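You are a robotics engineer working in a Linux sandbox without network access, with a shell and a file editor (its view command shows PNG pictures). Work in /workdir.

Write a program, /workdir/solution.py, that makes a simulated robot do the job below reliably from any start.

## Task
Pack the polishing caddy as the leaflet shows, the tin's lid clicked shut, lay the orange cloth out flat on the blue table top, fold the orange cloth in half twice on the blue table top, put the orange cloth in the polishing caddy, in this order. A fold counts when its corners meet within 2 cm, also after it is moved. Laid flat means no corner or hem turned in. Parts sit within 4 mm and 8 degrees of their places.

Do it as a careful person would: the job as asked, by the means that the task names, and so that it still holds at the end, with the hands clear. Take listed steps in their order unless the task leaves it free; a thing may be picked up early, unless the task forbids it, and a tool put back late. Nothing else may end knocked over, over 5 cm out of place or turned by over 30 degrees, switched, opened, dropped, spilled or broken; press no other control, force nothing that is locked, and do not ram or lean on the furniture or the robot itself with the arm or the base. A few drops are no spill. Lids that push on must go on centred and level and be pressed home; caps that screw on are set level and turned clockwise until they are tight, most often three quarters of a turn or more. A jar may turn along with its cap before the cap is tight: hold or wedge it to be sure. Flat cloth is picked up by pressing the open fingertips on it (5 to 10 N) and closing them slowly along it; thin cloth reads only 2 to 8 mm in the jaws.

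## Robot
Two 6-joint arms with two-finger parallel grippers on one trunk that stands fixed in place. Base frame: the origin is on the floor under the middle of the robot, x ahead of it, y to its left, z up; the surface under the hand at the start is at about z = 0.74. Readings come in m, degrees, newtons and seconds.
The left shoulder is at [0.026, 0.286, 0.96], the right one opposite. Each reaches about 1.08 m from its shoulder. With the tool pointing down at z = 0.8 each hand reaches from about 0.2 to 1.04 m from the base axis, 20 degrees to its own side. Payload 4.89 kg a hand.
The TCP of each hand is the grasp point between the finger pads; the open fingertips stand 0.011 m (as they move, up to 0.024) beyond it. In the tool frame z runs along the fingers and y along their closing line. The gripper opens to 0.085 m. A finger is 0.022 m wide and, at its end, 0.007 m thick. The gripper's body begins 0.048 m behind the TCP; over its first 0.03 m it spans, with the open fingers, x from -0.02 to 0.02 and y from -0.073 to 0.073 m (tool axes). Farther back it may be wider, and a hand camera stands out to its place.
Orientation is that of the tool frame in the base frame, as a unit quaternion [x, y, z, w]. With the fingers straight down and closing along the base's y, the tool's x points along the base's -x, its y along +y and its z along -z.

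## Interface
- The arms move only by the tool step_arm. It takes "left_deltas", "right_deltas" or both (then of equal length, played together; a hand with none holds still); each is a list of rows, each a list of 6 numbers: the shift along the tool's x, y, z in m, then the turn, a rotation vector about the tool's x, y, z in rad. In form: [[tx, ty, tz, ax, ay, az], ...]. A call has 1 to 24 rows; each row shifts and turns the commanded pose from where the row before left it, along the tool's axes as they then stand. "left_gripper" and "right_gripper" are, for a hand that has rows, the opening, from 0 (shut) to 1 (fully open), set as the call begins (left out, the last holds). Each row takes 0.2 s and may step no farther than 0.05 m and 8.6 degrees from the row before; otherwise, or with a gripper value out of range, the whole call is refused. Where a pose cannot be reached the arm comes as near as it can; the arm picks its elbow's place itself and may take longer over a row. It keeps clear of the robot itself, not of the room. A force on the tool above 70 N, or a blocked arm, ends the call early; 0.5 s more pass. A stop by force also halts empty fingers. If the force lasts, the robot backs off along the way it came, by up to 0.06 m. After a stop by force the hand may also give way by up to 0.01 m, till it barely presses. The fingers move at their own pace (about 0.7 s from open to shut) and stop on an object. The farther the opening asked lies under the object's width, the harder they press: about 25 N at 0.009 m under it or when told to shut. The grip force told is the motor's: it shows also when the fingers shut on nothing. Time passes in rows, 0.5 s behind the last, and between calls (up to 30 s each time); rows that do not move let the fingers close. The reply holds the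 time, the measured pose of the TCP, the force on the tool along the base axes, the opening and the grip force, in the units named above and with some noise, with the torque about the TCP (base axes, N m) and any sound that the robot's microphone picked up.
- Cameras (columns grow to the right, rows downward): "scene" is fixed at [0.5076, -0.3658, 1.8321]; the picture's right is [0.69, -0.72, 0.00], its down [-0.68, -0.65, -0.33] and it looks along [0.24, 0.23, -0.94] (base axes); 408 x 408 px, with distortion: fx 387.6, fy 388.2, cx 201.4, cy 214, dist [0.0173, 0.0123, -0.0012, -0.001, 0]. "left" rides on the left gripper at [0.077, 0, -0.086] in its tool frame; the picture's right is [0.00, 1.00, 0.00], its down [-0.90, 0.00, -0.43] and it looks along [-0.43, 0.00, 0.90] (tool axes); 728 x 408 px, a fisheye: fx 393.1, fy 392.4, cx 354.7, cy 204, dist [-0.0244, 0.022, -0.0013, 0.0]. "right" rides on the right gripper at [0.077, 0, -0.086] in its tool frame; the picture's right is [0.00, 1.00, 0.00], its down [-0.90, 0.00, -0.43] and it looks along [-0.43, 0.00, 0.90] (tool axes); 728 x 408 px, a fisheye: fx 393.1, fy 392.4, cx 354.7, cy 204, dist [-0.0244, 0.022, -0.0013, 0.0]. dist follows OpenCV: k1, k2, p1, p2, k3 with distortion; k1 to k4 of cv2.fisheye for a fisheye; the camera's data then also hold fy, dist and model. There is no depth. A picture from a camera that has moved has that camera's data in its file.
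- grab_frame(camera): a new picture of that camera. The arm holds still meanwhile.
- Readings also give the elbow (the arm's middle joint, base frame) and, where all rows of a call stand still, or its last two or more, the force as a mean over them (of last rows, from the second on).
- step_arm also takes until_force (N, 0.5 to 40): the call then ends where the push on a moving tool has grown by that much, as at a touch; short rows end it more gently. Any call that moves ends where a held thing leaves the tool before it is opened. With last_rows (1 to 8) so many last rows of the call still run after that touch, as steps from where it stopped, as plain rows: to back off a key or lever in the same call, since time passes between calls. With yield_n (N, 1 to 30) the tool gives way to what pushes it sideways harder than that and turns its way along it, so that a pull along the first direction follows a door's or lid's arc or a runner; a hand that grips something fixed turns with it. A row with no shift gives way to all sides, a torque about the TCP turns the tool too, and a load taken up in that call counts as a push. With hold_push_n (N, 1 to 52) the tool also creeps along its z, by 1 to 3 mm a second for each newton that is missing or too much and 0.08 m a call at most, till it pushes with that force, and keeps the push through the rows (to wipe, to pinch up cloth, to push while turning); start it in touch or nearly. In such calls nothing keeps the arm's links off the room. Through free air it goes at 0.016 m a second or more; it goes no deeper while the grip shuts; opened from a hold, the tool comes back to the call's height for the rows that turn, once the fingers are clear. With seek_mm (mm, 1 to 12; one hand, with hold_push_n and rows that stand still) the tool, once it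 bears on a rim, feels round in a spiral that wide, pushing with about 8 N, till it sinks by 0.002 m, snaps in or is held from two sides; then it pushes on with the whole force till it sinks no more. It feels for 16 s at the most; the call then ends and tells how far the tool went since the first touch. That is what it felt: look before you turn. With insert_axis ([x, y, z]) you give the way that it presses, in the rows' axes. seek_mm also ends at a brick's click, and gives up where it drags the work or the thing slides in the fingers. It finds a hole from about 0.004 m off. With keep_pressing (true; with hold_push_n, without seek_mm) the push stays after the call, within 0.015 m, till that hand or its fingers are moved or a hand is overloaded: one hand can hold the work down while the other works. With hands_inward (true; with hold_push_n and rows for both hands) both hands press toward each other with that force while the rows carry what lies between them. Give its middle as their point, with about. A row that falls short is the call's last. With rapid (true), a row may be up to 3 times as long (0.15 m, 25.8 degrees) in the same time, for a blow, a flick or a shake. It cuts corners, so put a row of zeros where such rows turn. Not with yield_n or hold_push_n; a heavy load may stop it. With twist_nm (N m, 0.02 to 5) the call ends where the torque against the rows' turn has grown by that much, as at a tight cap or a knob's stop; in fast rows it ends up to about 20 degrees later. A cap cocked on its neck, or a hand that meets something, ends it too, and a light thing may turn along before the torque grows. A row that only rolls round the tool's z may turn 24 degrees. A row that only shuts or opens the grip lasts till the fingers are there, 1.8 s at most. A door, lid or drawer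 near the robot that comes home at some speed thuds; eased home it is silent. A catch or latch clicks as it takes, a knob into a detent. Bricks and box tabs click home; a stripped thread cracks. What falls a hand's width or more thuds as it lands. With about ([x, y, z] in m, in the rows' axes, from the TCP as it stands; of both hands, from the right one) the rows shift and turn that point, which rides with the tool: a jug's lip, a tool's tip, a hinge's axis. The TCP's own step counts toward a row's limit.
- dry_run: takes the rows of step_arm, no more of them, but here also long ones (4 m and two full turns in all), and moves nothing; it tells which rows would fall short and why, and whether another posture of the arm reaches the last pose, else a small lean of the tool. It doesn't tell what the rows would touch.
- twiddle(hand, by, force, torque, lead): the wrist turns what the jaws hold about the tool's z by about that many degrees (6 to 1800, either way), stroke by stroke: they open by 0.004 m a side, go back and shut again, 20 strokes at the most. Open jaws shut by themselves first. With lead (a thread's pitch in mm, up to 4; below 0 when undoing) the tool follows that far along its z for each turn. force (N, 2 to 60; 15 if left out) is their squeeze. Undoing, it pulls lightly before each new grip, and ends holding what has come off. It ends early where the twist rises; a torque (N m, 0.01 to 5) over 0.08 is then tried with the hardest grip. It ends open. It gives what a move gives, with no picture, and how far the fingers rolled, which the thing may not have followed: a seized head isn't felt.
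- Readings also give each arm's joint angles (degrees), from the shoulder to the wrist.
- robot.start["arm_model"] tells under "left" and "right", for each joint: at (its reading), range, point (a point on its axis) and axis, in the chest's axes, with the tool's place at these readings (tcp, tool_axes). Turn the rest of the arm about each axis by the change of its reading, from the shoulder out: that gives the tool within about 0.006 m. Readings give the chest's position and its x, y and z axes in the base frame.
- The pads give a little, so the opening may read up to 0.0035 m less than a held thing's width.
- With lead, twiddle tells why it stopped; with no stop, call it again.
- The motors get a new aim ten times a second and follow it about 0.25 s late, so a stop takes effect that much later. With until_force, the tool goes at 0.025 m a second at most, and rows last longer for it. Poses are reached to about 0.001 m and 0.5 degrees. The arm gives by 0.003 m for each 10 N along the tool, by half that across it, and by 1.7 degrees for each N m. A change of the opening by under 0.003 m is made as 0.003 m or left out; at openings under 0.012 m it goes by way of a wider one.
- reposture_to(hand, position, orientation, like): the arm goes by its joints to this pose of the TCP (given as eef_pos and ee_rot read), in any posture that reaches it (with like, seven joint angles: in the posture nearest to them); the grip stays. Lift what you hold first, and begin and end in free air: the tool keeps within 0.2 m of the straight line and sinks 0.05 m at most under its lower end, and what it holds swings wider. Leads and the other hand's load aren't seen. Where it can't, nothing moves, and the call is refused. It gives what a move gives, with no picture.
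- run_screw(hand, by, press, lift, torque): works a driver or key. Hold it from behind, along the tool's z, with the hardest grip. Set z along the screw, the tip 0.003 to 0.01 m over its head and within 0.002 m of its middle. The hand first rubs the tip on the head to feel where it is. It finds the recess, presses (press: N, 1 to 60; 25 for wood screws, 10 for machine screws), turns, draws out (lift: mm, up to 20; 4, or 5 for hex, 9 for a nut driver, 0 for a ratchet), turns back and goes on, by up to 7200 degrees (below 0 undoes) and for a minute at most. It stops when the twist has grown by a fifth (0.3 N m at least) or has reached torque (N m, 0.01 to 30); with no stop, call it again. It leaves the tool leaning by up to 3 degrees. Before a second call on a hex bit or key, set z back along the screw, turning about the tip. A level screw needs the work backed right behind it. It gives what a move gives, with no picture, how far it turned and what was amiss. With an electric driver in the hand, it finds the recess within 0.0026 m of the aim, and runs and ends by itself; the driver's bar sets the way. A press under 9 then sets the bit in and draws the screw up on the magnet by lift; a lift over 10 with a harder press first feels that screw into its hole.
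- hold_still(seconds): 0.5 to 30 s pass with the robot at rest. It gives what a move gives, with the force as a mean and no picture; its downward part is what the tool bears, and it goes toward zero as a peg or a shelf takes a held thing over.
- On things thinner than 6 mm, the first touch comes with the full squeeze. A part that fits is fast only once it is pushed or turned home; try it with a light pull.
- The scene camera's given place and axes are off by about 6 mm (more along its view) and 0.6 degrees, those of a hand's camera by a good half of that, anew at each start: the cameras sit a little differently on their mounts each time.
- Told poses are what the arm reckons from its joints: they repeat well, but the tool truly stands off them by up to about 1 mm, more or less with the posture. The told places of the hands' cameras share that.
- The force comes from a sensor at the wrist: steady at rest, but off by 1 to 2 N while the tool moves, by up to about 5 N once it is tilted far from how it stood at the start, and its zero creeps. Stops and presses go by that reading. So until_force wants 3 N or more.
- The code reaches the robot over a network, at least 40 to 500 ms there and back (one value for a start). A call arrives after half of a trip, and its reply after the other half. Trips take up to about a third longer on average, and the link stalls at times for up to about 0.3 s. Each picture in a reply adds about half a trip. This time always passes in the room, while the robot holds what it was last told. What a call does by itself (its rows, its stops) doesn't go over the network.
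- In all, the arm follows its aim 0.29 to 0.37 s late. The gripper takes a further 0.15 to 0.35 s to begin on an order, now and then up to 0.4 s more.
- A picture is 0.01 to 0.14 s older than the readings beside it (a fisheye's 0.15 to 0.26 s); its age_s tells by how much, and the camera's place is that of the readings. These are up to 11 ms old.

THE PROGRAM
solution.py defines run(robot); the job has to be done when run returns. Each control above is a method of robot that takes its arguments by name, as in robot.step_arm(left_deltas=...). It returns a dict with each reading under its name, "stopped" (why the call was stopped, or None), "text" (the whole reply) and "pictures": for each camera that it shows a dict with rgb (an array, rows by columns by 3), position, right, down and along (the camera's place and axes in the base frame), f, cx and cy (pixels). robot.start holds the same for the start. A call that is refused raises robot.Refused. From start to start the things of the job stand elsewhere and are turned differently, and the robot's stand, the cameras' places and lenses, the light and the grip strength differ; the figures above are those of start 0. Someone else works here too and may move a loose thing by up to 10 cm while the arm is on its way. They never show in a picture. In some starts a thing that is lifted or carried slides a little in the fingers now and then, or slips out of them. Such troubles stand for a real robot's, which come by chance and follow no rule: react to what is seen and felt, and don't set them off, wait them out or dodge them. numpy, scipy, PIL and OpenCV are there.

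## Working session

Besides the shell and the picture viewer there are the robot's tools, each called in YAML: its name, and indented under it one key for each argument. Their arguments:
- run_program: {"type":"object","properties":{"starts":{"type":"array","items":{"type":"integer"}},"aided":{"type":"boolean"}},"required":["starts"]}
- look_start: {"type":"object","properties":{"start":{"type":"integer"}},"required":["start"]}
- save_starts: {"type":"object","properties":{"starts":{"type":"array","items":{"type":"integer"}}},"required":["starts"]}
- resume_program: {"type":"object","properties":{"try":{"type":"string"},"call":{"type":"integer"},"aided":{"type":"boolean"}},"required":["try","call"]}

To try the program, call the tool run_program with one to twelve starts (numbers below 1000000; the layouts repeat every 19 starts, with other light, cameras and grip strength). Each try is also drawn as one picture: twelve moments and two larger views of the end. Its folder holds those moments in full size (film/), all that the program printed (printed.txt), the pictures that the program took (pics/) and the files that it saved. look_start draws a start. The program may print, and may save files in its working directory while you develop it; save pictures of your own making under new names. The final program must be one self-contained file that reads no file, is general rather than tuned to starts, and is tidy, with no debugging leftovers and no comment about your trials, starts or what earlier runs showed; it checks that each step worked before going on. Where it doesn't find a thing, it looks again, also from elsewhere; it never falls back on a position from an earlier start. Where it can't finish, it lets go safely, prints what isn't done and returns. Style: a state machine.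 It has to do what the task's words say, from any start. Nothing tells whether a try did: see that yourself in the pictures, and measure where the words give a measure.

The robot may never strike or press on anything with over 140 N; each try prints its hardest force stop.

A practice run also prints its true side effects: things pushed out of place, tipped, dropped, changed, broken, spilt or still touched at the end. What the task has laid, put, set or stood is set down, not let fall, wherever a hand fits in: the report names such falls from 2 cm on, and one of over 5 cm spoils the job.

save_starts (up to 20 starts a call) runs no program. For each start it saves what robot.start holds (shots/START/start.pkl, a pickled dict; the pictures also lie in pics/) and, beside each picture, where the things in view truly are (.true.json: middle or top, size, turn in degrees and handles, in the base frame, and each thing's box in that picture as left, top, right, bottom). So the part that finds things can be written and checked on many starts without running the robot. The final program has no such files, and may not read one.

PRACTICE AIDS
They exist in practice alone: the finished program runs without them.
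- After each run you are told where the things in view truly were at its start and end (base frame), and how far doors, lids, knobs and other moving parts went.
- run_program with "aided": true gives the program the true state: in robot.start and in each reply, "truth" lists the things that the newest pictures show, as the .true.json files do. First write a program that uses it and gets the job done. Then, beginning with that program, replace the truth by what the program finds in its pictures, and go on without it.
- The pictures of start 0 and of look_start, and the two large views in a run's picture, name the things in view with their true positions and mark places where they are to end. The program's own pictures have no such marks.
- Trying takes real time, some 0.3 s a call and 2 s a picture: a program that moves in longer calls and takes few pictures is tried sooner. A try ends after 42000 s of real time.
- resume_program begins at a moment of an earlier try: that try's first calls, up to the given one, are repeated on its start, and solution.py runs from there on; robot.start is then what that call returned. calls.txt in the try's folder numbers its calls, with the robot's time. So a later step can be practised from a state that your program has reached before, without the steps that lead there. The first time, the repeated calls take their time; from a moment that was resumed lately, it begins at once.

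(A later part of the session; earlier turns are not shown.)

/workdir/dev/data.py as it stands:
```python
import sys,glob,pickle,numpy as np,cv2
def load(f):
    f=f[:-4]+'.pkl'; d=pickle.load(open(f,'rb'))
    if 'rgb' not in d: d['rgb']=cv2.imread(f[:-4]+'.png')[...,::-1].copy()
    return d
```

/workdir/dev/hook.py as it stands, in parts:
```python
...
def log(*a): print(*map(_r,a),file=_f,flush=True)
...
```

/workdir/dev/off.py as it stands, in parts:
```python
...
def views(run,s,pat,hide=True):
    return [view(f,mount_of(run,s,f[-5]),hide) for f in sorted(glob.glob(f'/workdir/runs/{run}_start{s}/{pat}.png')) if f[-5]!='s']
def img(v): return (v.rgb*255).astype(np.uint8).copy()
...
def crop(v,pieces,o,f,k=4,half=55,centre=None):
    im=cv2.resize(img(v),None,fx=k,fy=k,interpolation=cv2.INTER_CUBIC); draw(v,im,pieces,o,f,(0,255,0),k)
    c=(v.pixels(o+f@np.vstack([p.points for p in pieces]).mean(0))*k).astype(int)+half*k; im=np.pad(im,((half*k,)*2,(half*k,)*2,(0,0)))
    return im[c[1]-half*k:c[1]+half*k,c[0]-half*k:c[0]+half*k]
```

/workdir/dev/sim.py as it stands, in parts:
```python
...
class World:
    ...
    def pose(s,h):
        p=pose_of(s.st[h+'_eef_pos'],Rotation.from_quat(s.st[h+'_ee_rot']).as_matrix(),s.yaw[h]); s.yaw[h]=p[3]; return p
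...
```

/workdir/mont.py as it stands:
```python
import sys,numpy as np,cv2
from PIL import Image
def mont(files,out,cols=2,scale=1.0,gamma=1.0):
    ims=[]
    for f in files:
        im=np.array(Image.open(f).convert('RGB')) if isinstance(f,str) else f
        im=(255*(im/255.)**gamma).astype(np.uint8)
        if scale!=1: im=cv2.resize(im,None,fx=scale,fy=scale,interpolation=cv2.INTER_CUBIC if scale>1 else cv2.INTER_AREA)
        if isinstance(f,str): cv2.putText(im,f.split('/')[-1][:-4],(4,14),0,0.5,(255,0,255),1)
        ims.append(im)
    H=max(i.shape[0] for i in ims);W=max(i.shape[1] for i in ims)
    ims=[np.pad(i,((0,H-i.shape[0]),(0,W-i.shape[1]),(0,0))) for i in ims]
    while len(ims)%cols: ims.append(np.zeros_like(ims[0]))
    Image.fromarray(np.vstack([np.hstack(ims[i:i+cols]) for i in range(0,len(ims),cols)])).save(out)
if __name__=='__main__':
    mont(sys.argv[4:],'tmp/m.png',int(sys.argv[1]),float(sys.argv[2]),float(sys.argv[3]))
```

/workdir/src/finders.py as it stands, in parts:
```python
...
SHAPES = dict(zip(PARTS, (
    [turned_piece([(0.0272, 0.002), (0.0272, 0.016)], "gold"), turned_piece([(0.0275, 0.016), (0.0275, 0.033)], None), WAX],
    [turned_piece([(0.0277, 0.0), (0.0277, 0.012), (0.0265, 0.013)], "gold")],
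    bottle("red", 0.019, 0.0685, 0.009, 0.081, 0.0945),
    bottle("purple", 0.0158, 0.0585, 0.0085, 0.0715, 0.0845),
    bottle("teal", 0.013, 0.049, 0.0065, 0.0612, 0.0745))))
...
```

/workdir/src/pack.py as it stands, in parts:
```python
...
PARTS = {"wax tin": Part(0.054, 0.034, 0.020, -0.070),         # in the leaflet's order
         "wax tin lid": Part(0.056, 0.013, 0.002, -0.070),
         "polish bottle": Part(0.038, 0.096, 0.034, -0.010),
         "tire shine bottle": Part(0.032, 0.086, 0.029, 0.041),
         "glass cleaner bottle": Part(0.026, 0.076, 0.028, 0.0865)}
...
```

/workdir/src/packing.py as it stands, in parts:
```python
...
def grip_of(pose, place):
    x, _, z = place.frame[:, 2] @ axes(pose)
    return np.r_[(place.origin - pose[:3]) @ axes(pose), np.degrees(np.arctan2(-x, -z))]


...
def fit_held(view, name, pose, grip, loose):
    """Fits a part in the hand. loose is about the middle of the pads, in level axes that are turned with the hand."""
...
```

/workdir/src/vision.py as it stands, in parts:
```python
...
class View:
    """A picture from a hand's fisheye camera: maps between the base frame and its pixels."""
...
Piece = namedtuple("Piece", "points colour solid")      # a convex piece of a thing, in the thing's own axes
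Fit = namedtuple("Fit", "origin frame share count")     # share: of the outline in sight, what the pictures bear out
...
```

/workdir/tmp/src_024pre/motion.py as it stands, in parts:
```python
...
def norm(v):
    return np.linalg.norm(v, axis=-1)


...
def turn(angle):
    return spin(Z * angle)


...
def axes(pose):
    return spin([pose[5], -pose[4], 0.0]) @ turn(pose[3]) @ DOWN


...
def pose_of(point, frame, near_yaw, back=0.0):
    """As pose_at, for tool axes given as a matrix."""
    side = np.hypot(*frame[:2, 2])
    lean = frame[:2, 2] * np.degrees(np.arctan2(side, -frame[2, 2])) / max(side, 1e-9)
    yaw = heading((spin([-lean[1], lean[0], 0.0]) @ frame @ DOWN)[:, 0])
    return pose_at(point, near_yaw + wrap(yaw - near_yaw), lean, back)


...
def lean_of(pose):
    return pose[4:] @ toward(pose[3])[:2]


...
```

```bash
cd /workdir; ls -la --time-style=full-iso runs/028_start42/{solution.py,log.txt} runs/028_start43/log.txt | cut -c30-; sed -n 222,280p runs/028_start42/log.txt | cut -c1-230
```

```text
1 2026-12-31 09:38:55.772022341 +0000 runs/028_start42/log.txt
8 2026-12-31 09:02:19.371459687 +0000 runs/028_start42/solution.py
8 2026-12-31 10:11:01.328092718 +0000 runs/028_start43/log.txt
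== fetch  call 130
#131 t206.5 hop 1 {} r [0.571, -0.3724, 0.9302] F[0.1, -0.1, -0.6] w0.0504
#132 t209.8 hop 12 {'right_gripper': 0.68} r [0.7399, 0.1313, 0.9299] F[-0.1, -0.2, 0.2] w0.0584
#133 t211.1 hop 2 {} r [0.7392, 0.131, 0.9043] F[0.3, 0.2, 0.5] w0.0584
#135 pic p29_fetch_r
   . update_part tire shine bottle True [0.7434, 0.1307, 0.74] 1.0 0.91 False
#136 t214.2 fetch 4 {} r [0.7402, 0.1307, 0.8545] F[-0.1, 0.1, 0.6] w0.0584
#137 t217.4 fetch 2 {'until_force': 6} r [0.7401, 0.1309, 0.794] F[0.0, 0.2, 0.3] w0.0584
#138 t219.0 fetch 1 {'right_gripper': 0.24} r [0.7401, 0.1309, 0.7941] F[0.5, 0.0, 0.5] w0.0308
#140 pic p30_fetch_r
   . seen_grip [5.6, 0.7, 53.9] 9.829
   . seen_grip [0.3, 1.0, 64.1] 0.8745
   caddy [0.6298, -0.2827, 141.7448] err [-0.2, 1.3] -0.2552
    tire shine bottle [0.744, 0.131, 0.783] tilt 0 err [-1.0, 1.4, -0.0] off seat 
   plan 4.888 right [0.7419, 0.1302, 0.7943, 15.0, 9.6593, 2.5882] [0.5313, -0.3402, 0.7983, 0.0, 10.0, 0.0] insert
   -> insert cpu 0.6
== insert tire shine bottle call 140
#141 t226.6 carry 17 {} r [0.5292, -0.3419, 0.8792] F[0.2, 0.5, -1.1] w0.0308
#142 t228.0 carry 3 {} r [0.529, -0.3415, 0.8428] F[-0.2, 0.2, -0.2] w0.0308
#144 pic p31_insert_r
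   . seen_grip [-3.1, -0.3, 71.6] -3.7376
   . update_caddy True [0.6295, -0.2827, 141.847]
#145 t230.8 lower 2 {} r [0.5292, -0.3407, 0.8259] F[-0.1, 0.3, -0.3] w0.0308
#146 t232.8 lower 10 {'until_force': 4} r [0.5295, -0.3408, 0.8134] F[0.6, 0.5, 0.6] w0.0308 stopped in row 7 (right hand): the force on the tool changed by as much as was asked; the commanded pose now lies on the row's line, as f
   . lower 8.1
#147 t234.2 sink 3 {'hold_push_n': 6} r [0.5294, -0.3406, 0.8133] F[-0.4, -0.5, 6.0] w0.0308
   . sink 8.0
#148 t235.6 insert 3 {} r [0.5288, -0.3408, 0.8333] F[0.2, 0.0, -0.9] w0.0308
#149 t236.6 insert 1 {} r [0.5283, -0.3401, 0.8432] F[-0.4, 0.5, -0.8] w0.0308
#151 pic p32_insert_r
   . seen_grip [-5.7, 2.3, 77.0] -6.8146
   . update_caddy True [0.6295, -0.2827, 141.8646]
#152 t239.2 lower 1 {} r [0.5298, -0.3427, 0.8316] F[0.1, -0.2, -0.3] w0.0308
#153 t241.7 lower 10 {'until_force': 4} r [0.5305, -0.3427, 0.8138] F[0.4, 0.1, 0.2] w0.0308 stopped in row 9 (right hand): the force on the tool changed by as much as was asked; the commanded pose now lies on the row's line, as f
   . lower 3.1
   . sink 3.1
#154 t243.1 let_go 1 {'right_gripper': 0.52} r [0.5305, -0.3427, 0.8138] F[-0.1, -0.1, 0.2] w0.0444
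#155 t244.7 let_go 4 {} r [0.5298, -0.3427, 0.9108] F[0.1, 0.0, 0.1] w0.0444
   caddy [0.6295, -0.2827, 141.8646] err [-0.5, 1.3] -0.1354
    tire shine bottle [0.558, -0.333, 0.783] tilt 69 err [-25.3, -7.4, 7.1] off seat [25.3, 8.9, -4.0]
   -> check_seat cpu 2.2
== check_seat tire shine bottle call 155
#157 pic p33_check_seat_r
   . update_caddy True [0.6295, -0.2829, 141.8604]
   . update_part tire shine bottle True [0.5154, -0.3507, 0.7819] 0.241 0.79 False
#158 t247.4 hop 1 {} r [0.5297, -0.3426, 0.93] F[0.2, 0.3, -0.6] w0.0444
#159 t249.0 hop 1 {'right_gripper': 1.0} r [0.5559, -0.3112, 0.9537] F[-0.1, 0.0, 0.0] w0.0848
#161 pic p34_check_seat_r
   . update_caddy True [0.6295, -0.2829, 141.8707]
   . update_part tire shine bottle True [0.5185, -0.3499, 0.779] 0.238 0.93 False
#162 t252.9 hop 8 {'right_gripper': 1.0} r [0.5689, -0.3333, 0.9536] F[0.2, 0.3, 0.0] w0.0848
#164 pic p35_check_seat_r
   . update_caddy True [0.6293, -0.2836, 141.6946]
   . update_part tire shine bottle True [0.5204, -0.3542, 0.7779] 0.247 0.83 False
!! TROUBLE Trouble('the tire shine bottle is not in its place')
   caddy [0.6293, -0.2836, 141.6946] err [-0.7, 0.4] -0.3054
    tire shine bottle [0.558, -0.333, 0.783] tilt 69 err [-1.4, -0.6, 5.5] off seat [25.3, 8.9, -4.0]
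== recover  call 164
#166 t256.8 let_everything_go 1 {'left_gripper': 1.0} l [0.4172, 0.5794, 1.0004] F[0.8, 0.2, 0.5] w0.0852
```

```bash
cd /workdir; cat > show.sh <<'EOF'
#!/bin/sh
# show.sh RUN START 'from-regex' N : N lines of the log from the first match
grep -A$4 -m1 "$3" runs/$1_start$2/log.txt | sed "s/stopped in row.*as much as.*/STOP/; s/{'until_force': /{uf /; s/'hold_push_n'/hp/; s/'right_gripper'/rg/; s/'left_gripper'/lg/; s/^ *//" | cut -c1-190
EOF
./show.sh 028 45 '== insert tire' 75
```

```text
== insert tire shine bottle call 122
#123 t181.8 carry 15 {} r [0.707, -0.236, 0.8411] F[-0.2, 0.4, -0.6] w0.0305
#125 pic p28_insert_r
. seen_grip [-4.1, 0.3, 56.2] -3.2057
. update_caddy True [0.8174, -0.2723, 93.3175]
#126 t184.3 lower 2 {} r [0.7078, -0.236, 0.8126] F[-0.5, 0.2, -0.4] w0.0305
#127 t185.4 lower 10 {uf 4} r [0.7077, -0.2353, 0.8105] F[-0.6, 1.5, -1.1] w0.0305 STOP
. lower 19.2
#128 t186.7 sink 3 {hp: 6} r [0.7078, -0.236, 0.807] F[-0.4, 1.9, -0.5] w0.0305
. sink 15.7
#129 t187.8 insert 2 {} r [0.7081, -0.2364, 0.8214] F[-0.7, 0.0, -1.3] w0.0305
#130 t189.0 insert 2 {} r [0.7076, -0.2365, 0.8416] F[-0.6, 0.1, -1.2] w0.0305
#132 pic p29_insert_r
. seen_grip [-1.6, 0.1, 50.9] -0.3127
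. update_caddy True [0.8175, -0.273, 93.4612]
#133 t191.6 lower 3 {} r [0.7091, -0.237, 0.8108] F[-3.6, 1.5, 8.9] w0.0305
#134 t192.7 lower 10 {uf 4} r [0.7091, -0.2369, 0.8108] F[-0.6, 0.0, 1.0] w0.0305 STOP
. lower 24.7
#135 t194.0 sink 3 {hp: 6} r [0.7094, -0.2375, 0.811] F[-0.9, 2.1, 4.7] w0.0305
. sink 24.9
#136 t194.9 insert 1 {} r [0.7092, -0.2377, 0.8137] F[-0.3, 0.0, -0.9] w0.0305
#137 t196.0 insert 2 {} r [0.7081, -0.237, 0.8407] F[-0.1, -0.1, -1.0] w0.0305
#139 pic p30_insert_r
. seen_grip [-1.5, 0.2, 51.3] -0.146
. update_caddy True [0.8174, -0.2727, 93.4676]
#140 t198.7 lower 3 {} r [0.7095, -0.238, 0.8109] F[-2.1, 1.4, 7.0] w0.0305
#141 t199.7 lower 10 {uf 4} r [0.7098, -0.238, 0.8109] F[-0.3, -0.1, 1.2] w0.0305 STOP
. lower 24.4
#142 t201.1 sink 3 {hp: 6} r [0.71, -0.2381, 0.8109] F[-2.8, 0.5, 4.9] w0.0305
. sink 24.4
#143 t202.0 insert 1 {} r [0.7099, -0.2386, 0.8136] F[-0.2, -0.4, -1.1] w0.0305
#144 t203.2 insert 2 {} r [0.7079, -0.2372, 0.8404] F[0.0, -0.2, -1.0] w0.0305
#146 pic p31_insert_r
. seen_grip [-1.5, 0.6, 51.1] -0.2415
. update_caddy True [0.8176, -0.2728, 93.4464]
#147 t205.8 lower 3 {} r [0.7078, -0.2359, 0.8105] F[-2.7, -0.4, 6.6] w0.0305
#148 t206.9 lower 10 {uf 4} r [0.7079, -0.2358, 0.8105] F[-0.5, 0.0, 0.1] w0.0305 STOP
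. lower 24.2
#149 t208.2 sink 3 {hp: 6} r [0.7079, -0.2356, 0.8104] F[-1.9, 0.2, 6.4] w0.0305
. sink 24.1
#150 t209.2 insert 1 {} r [0.708, -0.2356, 0.8131] F[-0.3, 0.0, -1.1] w0.0305
#151 t210.3 insert 2 {} r [0.7087, -0.236, 0.841] F[0.0, -0.3, -1.3] w0.0305
#153 pic p32_insert_r
. seen_grip [-1.7, 0.2, 51.2] -0.4114
. update_caddy True [0.8177, -0.2726, 93.4687]
#154 t212.9 lower 3 {} r [0.7096, -0.2361, 0.8105] F[-1.9, 1.4, 5.6] w0.0305
#155 t213.9 lower 10 {uf 4} r [0.7096, -0.2361, 0.8105] F[-0.3, -0.2, 0.3] w0.0305 STOP
. lower 24.1
#156 t215.2 sink 3 {hp: 6} r [0.7098, -0.2362, 0.8105] F[-2.8, 1.3, 4.9] w0.0305
. sink 24.1
#157 t216.2 insert 1 {} r [0.7097, -0.2364, 0.8137] F[-0.1, 0.1, -0.8] w0.0305
#158 t217.3 insert 2 {} r [0.7092, -0.2359, 0.8413] F[-0.1, -0.2, -1.0] w0.0305
#160 pic p33_insert_r
. seen_grip [-1.7, 0.2, 51.1] -0.4126
. update_caddy True [0.8179, -0.2728, 93.4519]
#161 t219.9 lower 3 {} r [0.7074, -0.2379, 0.8106] F[-3.0, 1.2, 8.1] w0.0305
#162 t221.0 lower 10 {uf 4} r [0.7074, -0.2379, 0.8107] F[-0.6, -0.1, 0.5] w0.0305 STOP
. lower 24.5
#163 t222.3 sink 3 {hp: 6} r [0.7076, -0.2384, 0.8107] F[-1.6, 0.5, 4.4] w0.0305
. sink 24.5
#164 t223.3 insert 1 {} r [0.7075, -0.2384, 0.8135] F[-0.6, 0.2, -1.0] w0.0305
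#165 t224.4 insert 2 {} r [0.7082, -0.2365, 0.8398] F[-0.2, -0.1, -1.1] w0.0305
#167 pic p34_insert_r
. seen_grip [-1.6, 0.4, 50.9] -0.3536
. update_caddy True [0.818, -0.2726, 93.4506]
#168 t227.0 lower 3 {} r [0.7108, -0.2397, 0.8109] F[-2.1, 0.8, 7.1] w0.0305
#169 t228.1 lower 10 {uf 4} r [0.7107, -0.2397, 0.8109] F[-0.5, -0.3, 0.3] w0.0305 STOP
. lower 24.8
#170 t229.4 sink 3 {hp: 6} r [0.7108, -0.2401, 0.8108] F[-4.2, 0.9, 4.6] w0.0305
. sink 24.7
#171 t230.3 insert 1 {} r [0.7109, -0.2404, 0.8137] F[-0.4, 0.1, -0.8] w0.0305
#172 t231.5 insert 2 {} r [0.7086, -0.2365, 0.8402] F[-0.5, 0.2, -1.4] w0.0305
#174 pic p35_insert_r
. seen_grip [-1.7, 0.7, 50.4] -0.5062
. update_caddy True [0.8182, -0.2727, 93.4015]
#175 t234.1 lower 3 {} r [0.7071, -0.2345, 0.8075] F[-0.7, 2.3, -0.5] w0.0305
```

```bash
cd /workdir; cat tmp/g4.py; python3 - <<'EOF'
exec(open('/workdir/dev/off.py').read())
ims=[]
for s,ps in ((42,['p30*','p31*','p32*']),(45,['p27*','p28*','p29*'])):
    for p in ps:
        v=views('028',s,p)[0]; n='tire shine bottle'; T=v.all[n]; print(s,p,T['centre'],T['tilt'],v.pose.round(3))
        ims.append(crop(v,SHAPES[n],np.array(T['centre'])-Z*0.043,np.eye(3),2,110))
mont(ims,'/workdir/tmp/m.png',3,1)
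EOF
```

```text
exec(open('/workdir/dev/off.py').read())
exec(open('/workdir/src/scene.py').read()); exec(open('/workdir/src/packing.py').read())
out=pickle.load(open('/workdir/tmp/held.pkl','rb'))
def refit_held(v,nm,place,loose):
    pose=v.pose; level=turn(pose[3]); pivot=pose[:3]+axes(pose)[:,2]*0.008
    inner=Fit((place.origin-pivot)@level,level.T@place.frame,0,0)
    pieces=[p._replace(points=inner.origin+p.points@inner.frame.T) for p in SHAPES[nm]]
    f=fit([v],pieces,pivot,level,loose,(14,8,4,2))
    return Fit(f.origin+f.frame@inner.origin,f.frame@inner.frame,f.share,f.count)
cnt=Counter(); R={}; ref=None
for s,p,nm,c,tilt,lean in out:
    cnt[s,nm]+=1
    if cnt[s,nm]>6 or (tilt>1 and 'fetch' in p) or tilt>30: continue
    v=views('022',s,p)[0]; H=PARTS[nm].height
    o=np.array(v.all[nm]['centre'])-Z*H/2; g=grip_of(v.pose,Fit(o,np.eye(3),0,0))
    if 'fetch' in p:
        pl=held_place(v.pose,g); f=refit_held(v,nm,pl,[0.002,0.001,0,0,0,0]); G=grip_of(v.pose,f)
        f2=refit_held(v,nm,f,[0,0.001,0.003,0,2,0]); E=grip_of(v.pose,f2)-G; ref=(s,nm)
        R.setdefault(nm+' first',[]).append(np.r_[(f.origin-o)@turn(v.pose[3])*1000,E[3],f.share])
    elif ref==(s,nm):
        f=refit_held(v,nm,held_place(v.pose,G+E),[0,0.001,0.003,0,2,0]); g2=grip_of(v.pose,f)-E; pl=held_place(v.pose,g2)
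        t=np.degrees(np.arccos(pl.frame[2,2])); e=np.r_[(pl.origin+pl.frame[:,2]*H/2-v.all[nm]['centre'])@turn(v.pose[3])*1000,t-tilt,f.share]
        R.setdefault(nm+' later',[]).append(e)
        if abs(e[:3]).max()>1.8 or abs(e[3])>2 or f.share<.55: print(s,p,nm,'tilt',tilt,e)
for k,a in sorted(R.items()): a=np.array(a); print(k.ljust(28),len(a),'mean',a.mean(0),'sd',a.std(0),'max',abs(a).max(0)[:4])
W=[]
for s,p,nm,c,tilt,lean in out:
    if nm==LID and 'insert' in p and (s!=23 or int(p[1:p.index('_')])<70):
        v=views('022',s,p)[0]; H=PARTS[nm].height; o=np.array(v.all[LID]['centre'])-Z*H/2
        v.hide(body(LID,Fit(o,np.eye(3),0,0))); t=np.array(v.all[TIN]['centre'])-Z*0.017
        f=fit([v],[WAX],t,np.eye(3),[0.001,0.001,0,0,0,0],(5,3,2)); print(s,p,'lean%3.0f'%lean,(f.origin-t)@turn(v.pose[3])*1000,'%.2f'%f.share,f.count)
42 p30* [0.744, 0.131, 0.783] 0 [ 0.74  0.13  0.79 15.22  9.49  2.54]
42 p31* [0.533, -0.342, 0.832] 0 [ 0.53 -0.34  0.84  0.34  9.64  0.14]
42 p32* [0.532, -0.341, 0.832] 0 [ 0.53 -0.34  0.84  0.34  9.87  0.14]
45 p27* [0.58, 0.272, 0.783] 0 [ 0.58  0.27  0.79 15.17 -0.08 -0.24]
45 p28* [0.708, -0.237, 0.832] 0 [  0.71  -0.24   0.84 -59.75  -0.1    0.06]
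45 p29* [0.708, -0.238, 0.832] 0 [  0.71  -0.24   0.84 -59.75  -0.11  -0.2 ]
```

View /workdir/tmp/m.png

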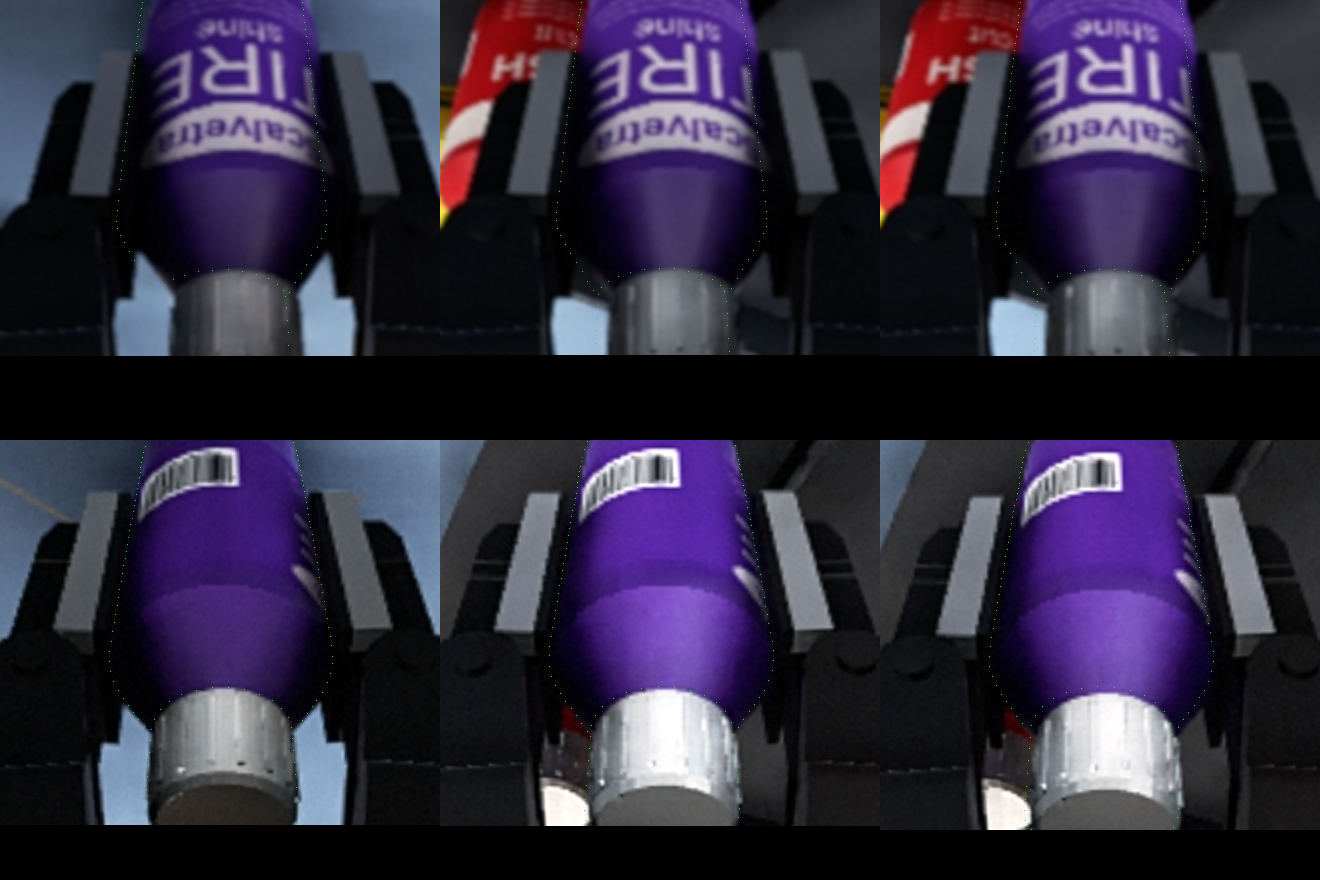

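```bash
cd /workdir; cat > tmp/h0.py <<'EOF'
exec(open('/workdir/dev/off.py').read())
import re
seqs=[]
for d in sorted(glob.glob('/workdir/runs/02[28]_start*')):
    run,s=re.search(r'(\d+)_start(\d+)',d).groups(); L=open(d+'/log.txt').read().split('\n'); cur=None; name=None; state=None
    for i,l in enumerate(L):
        if l.startswith('== '): state=l.split()[1]
        if ' pic ' in l and i+1<len(L) and ('seen_grip' in L[i+1] or 'not in the hand' in L[i+1]):
            p=l.split()[-1]
            if state=='fetch':
                D=load(f'{d}/{p}.png'); h={'l':'left','r':'right'}[p[-1]]; P=np.array(D['reading'][h+'_eef_pos'])
                name=min(PARTS,key=lambda n:norm(np.array(D['all'][n]['centre'])-P)+abs(PARTS[n].width-D['reading'][h+'_width']-.001)*3 if n in D['all'] else 9)
                cur=[run,int(s),name,[p]]; seqs.append(cur)
            elif cur and len(cur[3])<7: cur[3].append(p)
pickle.dump(seqs,open('/workdir/tmp/seqs.pkl','wb')); print(Counter(q[2] for q in seqs),sum(len(q[3]) for q in seqs))
ims=[]
for run,s,n,ps in seqs:
    if 'bottle' in n and len(ps)>1 and run=='028' and len(ims)<24 and ps[1].split('_')[1]=='insert':
        v=views(run,s,ps[1])[0]; ims.append(img(v)[60:,235:475])
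mont(ims,'/workdir/tmp/m.png',8,0.8)
EOF
python3 tmp/h0.py
```

```text
Counter({'wax tin lid': 58, 'wax tin': 38, 'tire shine bottle': 31, 'glass cleaner bottle': 26, 'polish bottle': 23}) 492
```

View /workdir/tmp/m.png

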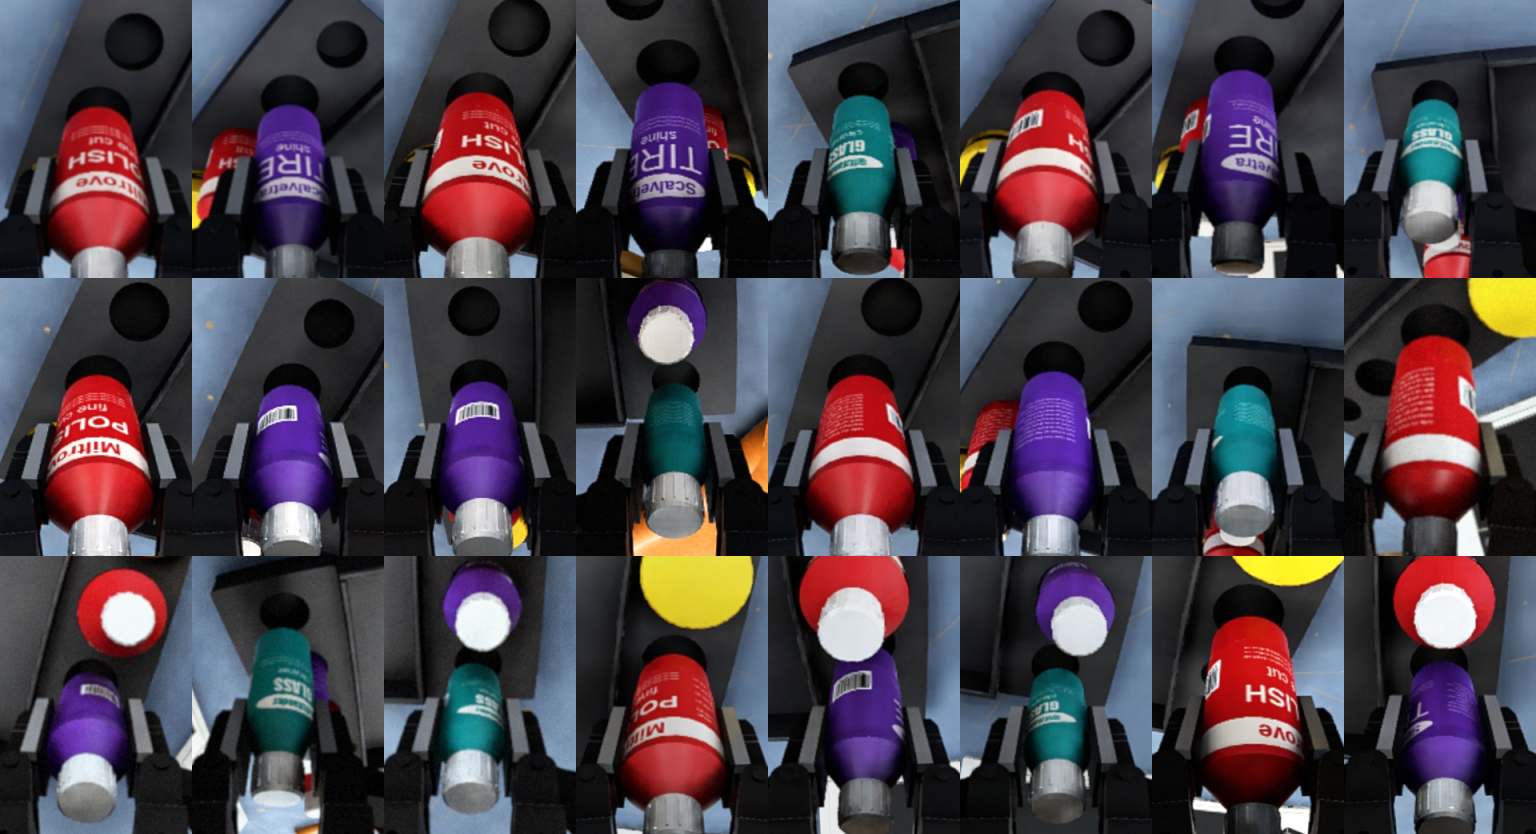

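```bash
cd /workdir; cat > tmp/h1.py <<'EOF'
exec(open('/workdir/dev/off.py').read())
seqs=pickle.load(open('/workdir/tmp/seqs.pkl','rb'))
for run,s,n,ps in seqs:
    row=[]; c0=None; big=False
    for p in ps:
        D=load(f'/workdir/runs/{run}_start{s}/{p}.png'); h={'l':'left','r':'right'}[p[-1]]; r=D['reading']; pose=pose_of(r[h+'_eef_pos'],Rotation.from_quat(r[h+'_ee_rot']).as_matrix(),0)
        T=D['all'][n]; c=(np.array(T['centre'])-pose[:3])@turn(pose[3])*1000
        if c0 is None: c0=c; l0=lean_of(pose); row.append(f'{p[:3]} lean {l0:.0f} x,y {c[0]:.0f},{c[1]:.0f} tilt {T["tilt"]} w{r[h+"_width"]*1000:.0f}'); big=T['tilt']>0; continue
        d=c-c0; row.append(f'({d[0]:.0f},{d[1]:.0f},{d[2]:.0f}) t{T["tilt"]} dl{lean_of(pose)-l0:.0f}'); big|=abs(d).max()>2 or abs(T['tilt']-abs(lean_of(pose)-l0))>1.2
    if big: print(run,s,n[:11],*row[:6])
EOF
python3 tmp/h1.py
```

```text
022 19 wax tin lid p15 lean 30 x,y 7,-0 tilt 0 w56 (0,0,-0) t4 dl-0
022 20 wax tin p11 lean -0 x,y -1,0 tilt 0 w54 (0,-0,-5) t0 dl0
022 21 glass clean p28 lean -0 x,y 0,1 tilt 0 w26 (1,0,-17) t3 dl0
022 22 wax tin lid p27 lean -0 x,y 1,-0 tilt 0 w54 (0,-0,-7) t0 dl0
022 22 wax tin lid p30 lean -0 x,y 0,-1 tilt 0 w56 (-1,1,-1) t0 dl-0 (-1,0,1) t3 dl-2
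022 23 wax tin lid p47 lean 20 x,y 3,-0 tilt 90 w55 (-1,0,-0) t90 dl0
022 23 wax tin lid p61 lean 0 x,y 1,-0 tilt 180 w56 (-1,0,-1) t180 dl0 (-1,-0,-0) t180 dl-1 (-4,0,-0) t180 dl-10 (-4,0,1) t180 dl-11 (-4,1,-0) t180 dl-11
022 23 wax tin lid p72 lean 0 x,y 0,-0 tilt 180 w54 (0,-0,1) t180 dl-0 (-0,-1,1) t180 dl-1 (-4,-0,1) t180 dl-14 (-4,0,2) t180 dl-14 (-5,0,1) t180 dl-14
022 23 wax tin lid p83 lean 0 x,y 1,-0 tilt 180 w56 (-1,-0,-0) t180 dl0 (-1,-0,1) t180 dl-1 (-5,0,2) t180 dl-12 (-5,0,2) t180 dl-14 (-5,0,2) t180 dl-15
022 23 wax tin lid p94 lean -0 x,y 0,-0 tilt 180 w54
022 23 wax tin lid p10 lean -0 x,y 0,-0 tilt 180 w55 (-0,0,-0) t180 dl-0 (-1,-0,0) t180 dl-1 (-3,-0,1) t180 dl-8 (-2,-0,1) t180 dl-8 (-3,-1,1) t180 dl-12
022 23 wax tin lid p11 lean 0 x,y -0,-1 tilt 180 w55 (-1,0,-0) t180 dl0 (-1,0,-0) t180 dl-1 (-3,0,0) t180 dl-10 (-3,1,-0) t180 dl-10 (-3,1,0) t180 dl-11
022 23 wax tin lid p12 lean 0 x,y 1,0 tilt 180 w56 (-1,-0,0) t180 dl0 (-1,-0,1) t180 dl-1 (-4,-1,1) t180 dl-11 (-4,-0,1) t180 dl-11 (-4,-1,1) t180 dl-11
022 23 wax tin lid p14 lean 0 x,y 0,-1 tilt 180 w55
022 23 wax tin lid p16 lean -0 x,y 0,-0 tilt 180 w56 (-0,0,-1) t180 dl0 (-1,1,-1) t180 dl-1 (-2,0,-0) t180 dl-6 (-2,-0,-1) t180 dl-6 (-3,-0,-0) t180 dl-9
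022 23 wax tin lid p17 lean -0 x,y -0,0 tilt 180 w56 (0,0,-0) t180 dl0 (-1,-1,-0) t180 dl-1 (-2,0,-0) t180 dl-7 (-2,-1,-1) t180 dl-8 (-3,-0,0) t180 dl-8
022 23 wax tin lid p18 lean -0 x,y 0,-0 tilt 180 w54 (-1,-0,0) t180 dl0 (-0,-0,0) t180 dl-1 (-4,-0,1) t180 dl-10 (-4,0,2) t180 dl-10 (-4,0,0) t180 dl-10
022 23 wax tin lid p19 lean 0 x,y -1,-1 tilt 180 w56 (-0,-0,-1) t180 dl0 (-0,-0,0) t180 dl-1 (-3,-0,1) t180 dl-10 (-3,-0,1) t180 dl-10 (-3,-0,1) t180 dl-11
022 23 wax tin lid p20 lean -0 x,y -0,0 tilt 180 w54 (0,-0,1) t180 dl0 (0,-1,0) t180 dl-1 (-3,-1,1) t178 dl-10 (-3,-0,1) t180 dl-9 (-2,-0,1) t180 dl-9
022 23 wax tin lid p21 lean 0 x,y -1,-0 tilt 180 w56 (-0,-1,-0) t180 dl0 (-0,-1,0) t180 dl-1 (-2,-1,1) t180 dl-8 (-2,-1,1) t180 dl-8 (-2,-0,0) t180 dl-9
022 23 wax tin lid p22 lean -0 x,y -0,-0 tilt 180 w54 (-0,-0,-1) t180 dl0 (-0,-0,-1) t180 dl-1 (0,-1,-0) t178 dl-9 (-0,-1,-1) t179 dl-12 (-1,-1,-1) t180 dl-13
022 23 wax tin lid p23 lean -0 x,y 0,-1 tilt 180 w56 (-0,1,-0) t180 dl0 (-1,1,0) t180 dl-1 (-3,0,1) t180 dl-7 (-2,-0,1) t180 dl-7 (-3,0,1) t180 dl-8
022 23 wax tin lid p24 lean 0 x,y 0,-1 tilt 180 w54 (0,1,0) t180 dl-0 (-1,0,1) t180 dl-1 (-2,0,2) t180 dl-9 (-4,1,2) t180 dl-11 (-3,1,2) t180 dl-13
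022 23 wax tin lid p25 lean 0 x,y 0,-0 tilt 180 w56 (-1,-0,-1) t180 dl-0 (-1,0,-0) t180 dl-1 (-3,-0,0) t180 dl-9 (-3,-0,1) t180 dl-9 (-3,-0,0) t180 dl-9
022 23 wax tin lid p27 lean 0 x,y -0,-1 tilt 180 w54 (0,1,0) t180 dl0 (0,1,-0) t180 dl-1 (-3,0,0) t180 dl-9 (-3,0,-0) t180 dl-9 (-3,1,0) t180 dl-10
022 23 wax tin lid p28 lean -0 x,y 0,-1 tilt 180 w56 (-0,1,1) t180 dl0 (-0,1,0) t180 dl-1 (-2,1,1) t180 dl-9 (-3,1,0) t180 dl-9 (-4,1,1) t180 dl-9
022 23 wax tin lid p29 lean 0 x,y -0,0 tilt 180 w55 (1,-1,-1) t180 dl0 (-0,-0,0) t180 dl-1 (-2,0,0) t180 dl-8 (-2,-0,0) t180 dl-8 (-2,-1,1) t180 dl-8
022 23 wax tin lid p30 lean -0 x,y -1,-1 tilt 180 w56 (0,0,-1) t180 dl-0 (-0,1,-0) t180 dl-1 (-2,0,-0) t179 dl-10 (-3,0,1) t180 dl-11 (-3,0,1) t180 dl-11
022 23 wax tin lid p31 lean 0 x,y -1,-0 tilt 180 w55
022 24 wax tin lid p18 lean 0 x,y -1,0 tilt 0 w55 (0,0,-0) t0 dl-0 (0,0,0) t2 dl-1
022 25 wax tin p38 lean -0 x,y -1,-0 tilt 0 w53 (-1,0,-4) t0 dl-0 (0,1,-4) t1 dl0
022 26 wax tin lid p18 lean 0 x,y -1,0 tilt 0 w55 (-0,0,-0) t1 dl0 (-0,0,0) t13 dl-1
022 27 wax tin lid p15 lean 30 x,y 8,2 tilt 0 w56 (2,-2,-1) t0 dl-0 (-0,-1,-1) t18 dl-4 (-3,-1,-1) t18 dl-4
022 28 wax tin lid p15 lean 20 x,y 4,-1 tilt 0 w55 (-1,1,-1) t0 dl-0 (-0,0,1) t4 dl-1 (-2,-0,2) t4 dl-7
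022 30 tire shine  p45 lean -0 x,y -1,-0 tilt 1 w31 (-0,0,-1) t0 dl0
022 30 tire shine  p59 lean 10 x,y 2,-0 tilt 0 w31 (2,-0,-0) t11 dl11 (2,-0,1) t11 dl11 (2,0,0) t9 dl10 (2,-0,-0) t9 dl10 (1,-0,0) t9 dl10
022 30 glass clean p69 lean -0 x,y -3,-0 tilt 0 w26 (1,-1,-3) t1 dl0
028 43 tire shine  p27 lean 20 x,y 2,1 tilt 1 w31
028 44 wax tin p11 lean 0 x,y 0,0 tilt 2 w52 (1,-0,0) t2 dl-0
028 49 glass clean p40 lean -0 x,y -4,-0 tilt 0 w26 (1,1,-3) t0 dl0
028 51 tire shine  p24 lean 10 x,y 1,-0 tilt 0 w31 (0,1,-4) t0 dl0 (-1,0,-4) t0 dl-0 (0,1,-5) t0 dl0 (-0,1,-5) t0 dl-0
028 56 glass clean p56 lean 20 x,y 0,-0 tilt 1 w26 (-1,0,0) t0 dl0
```

```bash
cd /workdir; cat > tmp/h2.py <<'EOF'
exec(open('/workdir/dev/off.py').read())
exec(open('/workdir/src/scene.py').read()); exec(open('/workdir/src/packing.py').read())
seqs=pickle.load(open('/workdir/tmp/seqs.pkl','rb'))
_mask=View.mask
View.mask=lambda v,c: 1-_mask(v,c[4:]) if c.startswith('not ') else _mask(v,c)
FULLS=dict(SHAPES)
def restricted(n,cap):
    b,c=FULLS[n]; low=b._replace(points=np.minimum(b.points[:72],[1,1,0.022])); up=Piece(np.maximum(b.points,[-1,-1,0.022]),None,True)
    return [low,up]+([c._replace(colour='not '+b.colour)] if cap==1 else [c] if cap==2 else [])
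data=[]
for run,s,n,ps in seqs:
    if 'bottle' not in n: continue
    vs=[views(run,s,p)[0] for p in ps[:3]]
    if vs[0].all[n]['tilt']>3: continue
    data.append((run,s,n,vs))
for tag,shape in (('full',lambda n:FULLS[n]),('foot',lambda n:restricted(n,0)),('foot+notcap',lambda n:restricted(n,1)),('foot+pale',lambda n:restricted(n,2))):
    A=[];B=[];C=[]
    for run,s,n,vs in data:
        SHAPES[n]=shape(n); H=PARTS[n].height; v=vs[0]
        g=grip_of(v.pose,Fit(np.array(v.all[n]['centre'])-Z*H/2,np.eye(3),0,0)); g[1]=0
        f=fit_held(v,n,v.pose,g,(0.002,0.001,0,0,0,0)); G=grip_of(v.pose,f); A.append(np.r_[(G-g)[:2]*1000,f.share,f.count]); g[1]=G[1]
        f=fit_held(v,n,v.pose,g,(0,0.001,0.003,0,0,0)); E=grip_of(v.pose,f)-g; c0=(np.array(v.all[n]['centre'])-v.pose[:3])@axes(v.pose)
        for w in vs[1:]:
            f=fit_held(w,n,w.pose,g+E,(0,0.001,0.003,0,0,0)); d=grip_of(w.pose,f)-g-E; dt=(np.array(w.all[n]['centre'])-w.pose[:3])@axes(w.pose)-c0
            f2=fit_held(w,n,w.pose,g+E,(0,0.001,0.003,0,2,0)); d2=grip_of(w.pose,f2)-g-E
            B.append(np.r_[d[1]*1000,(d[2]-dt[2])*1000,f.share,f.count,d2[3],f2.count/max(f.count,1)])
            if abs(B[-1][1])>3 or f.share<.3: C.append(f'{s}/{w.name[-16:-4]} {n[:4]} {B[-1].round(1)}')
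    A=np.array(A);B=np.array(B); print(tag,len(A),len(B),'\n first x,y,share,count: sd',A.std(0),'max',abs(A).max(0),'min',A.min(0),'\n later y,z,share,count,piv,ratio: mean',B.mean(0),'sd',B.std(0),'max',abs(B).max(0),'min',B.min(0)); print('  ',*C[:8],sep='\n   ')
EOF
python3 tmp/h2.py
```

```text
full 80 93 
 first x,y,share,count: sd [0.64 0.4  0.15 8.41] max [ 1.86  1.32  1.   55.  ] min [-1.86 -0.68  0.32 17.  ] 
 later y,z,share,count,piv,ratio: mean [ 0.02  0.12  0.81 38.95 -0.66  1.09] sd [0.34 0.76 0.13 7.35 1.95 0.15] max [ 1.93  4.02  1.   58.    6.33  1.87] min [-0.92 -2.27  0.43 23.   -6.33  0.94]
  
   42/p27_insert_r poli [-0.1  4.   0.8 46.   1.4  1.2]
foot 80 93 
 first x,y,share,count: sd [0.62 0.4  0.14 6.86] max [ 1.83  1.39  1.   44.  ] min [-1.83 -0.82  0.4  15.  ] 
 later y,z,share,count,piv,ratio: mean [ 0.    0.19  0.92 30.05 -1.46  1.07] sd [0.37 0.74 0.12 7.01 1.64 0.12] max [ 2.3   2.69  1.   44.    5.86  1.45] min [-1.04 -2.69  0.31 11.   -5.86  0.95]
  
foot+notcap 80 93 
 first x,y,share,count: sd [0.65 0.41 0.14 7.51] max [ 1.87  1.47  1.   51.  ] min [-1.87 -0.82  0.31 16.  ] 
 later y,z,share,count,piv,ratio: mean [ 0.02  0.01  0.78 35.84  0.02  1.08] sd [0.37 0.66 0.11 6.23 0.98 0.13] max [ 2.28  4.04  0.98 47.    4.92  1.5 ] min [-0.97 -2.7   0.39 20.   -4.92  0.95]
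  
   42/4_set_down_l poli [ 0.3  4.   0.7 38.   1.1  1.2]
foot+pale 80 93 
 first x,y,share,count: sd [0.64 0.41 0.15 7.3 ] max [ 1.85  1.37  1.   49.  ] min [-1.85 -0.78  0.31 16.  ] 
 later y,z,share,count,piv,ratio: mean [ 0.02  0.09  0.81 37.09 -0.21  1.08] sd [0.37 0.82 0.13 6.11 1.52 0.15] max [ 2.29  4.11  1.   48.    6.05  1.87] min [-0.9  -2.5   0.39 20.   -6.05  0.94]
  
   42/4_set_down_l poli [ 0.4  4.1  0.6 37.   1.2  1.3]
   42/p27_insert_r poli [-0.1  4.1  0.7 41.   1.4  1.3]
```

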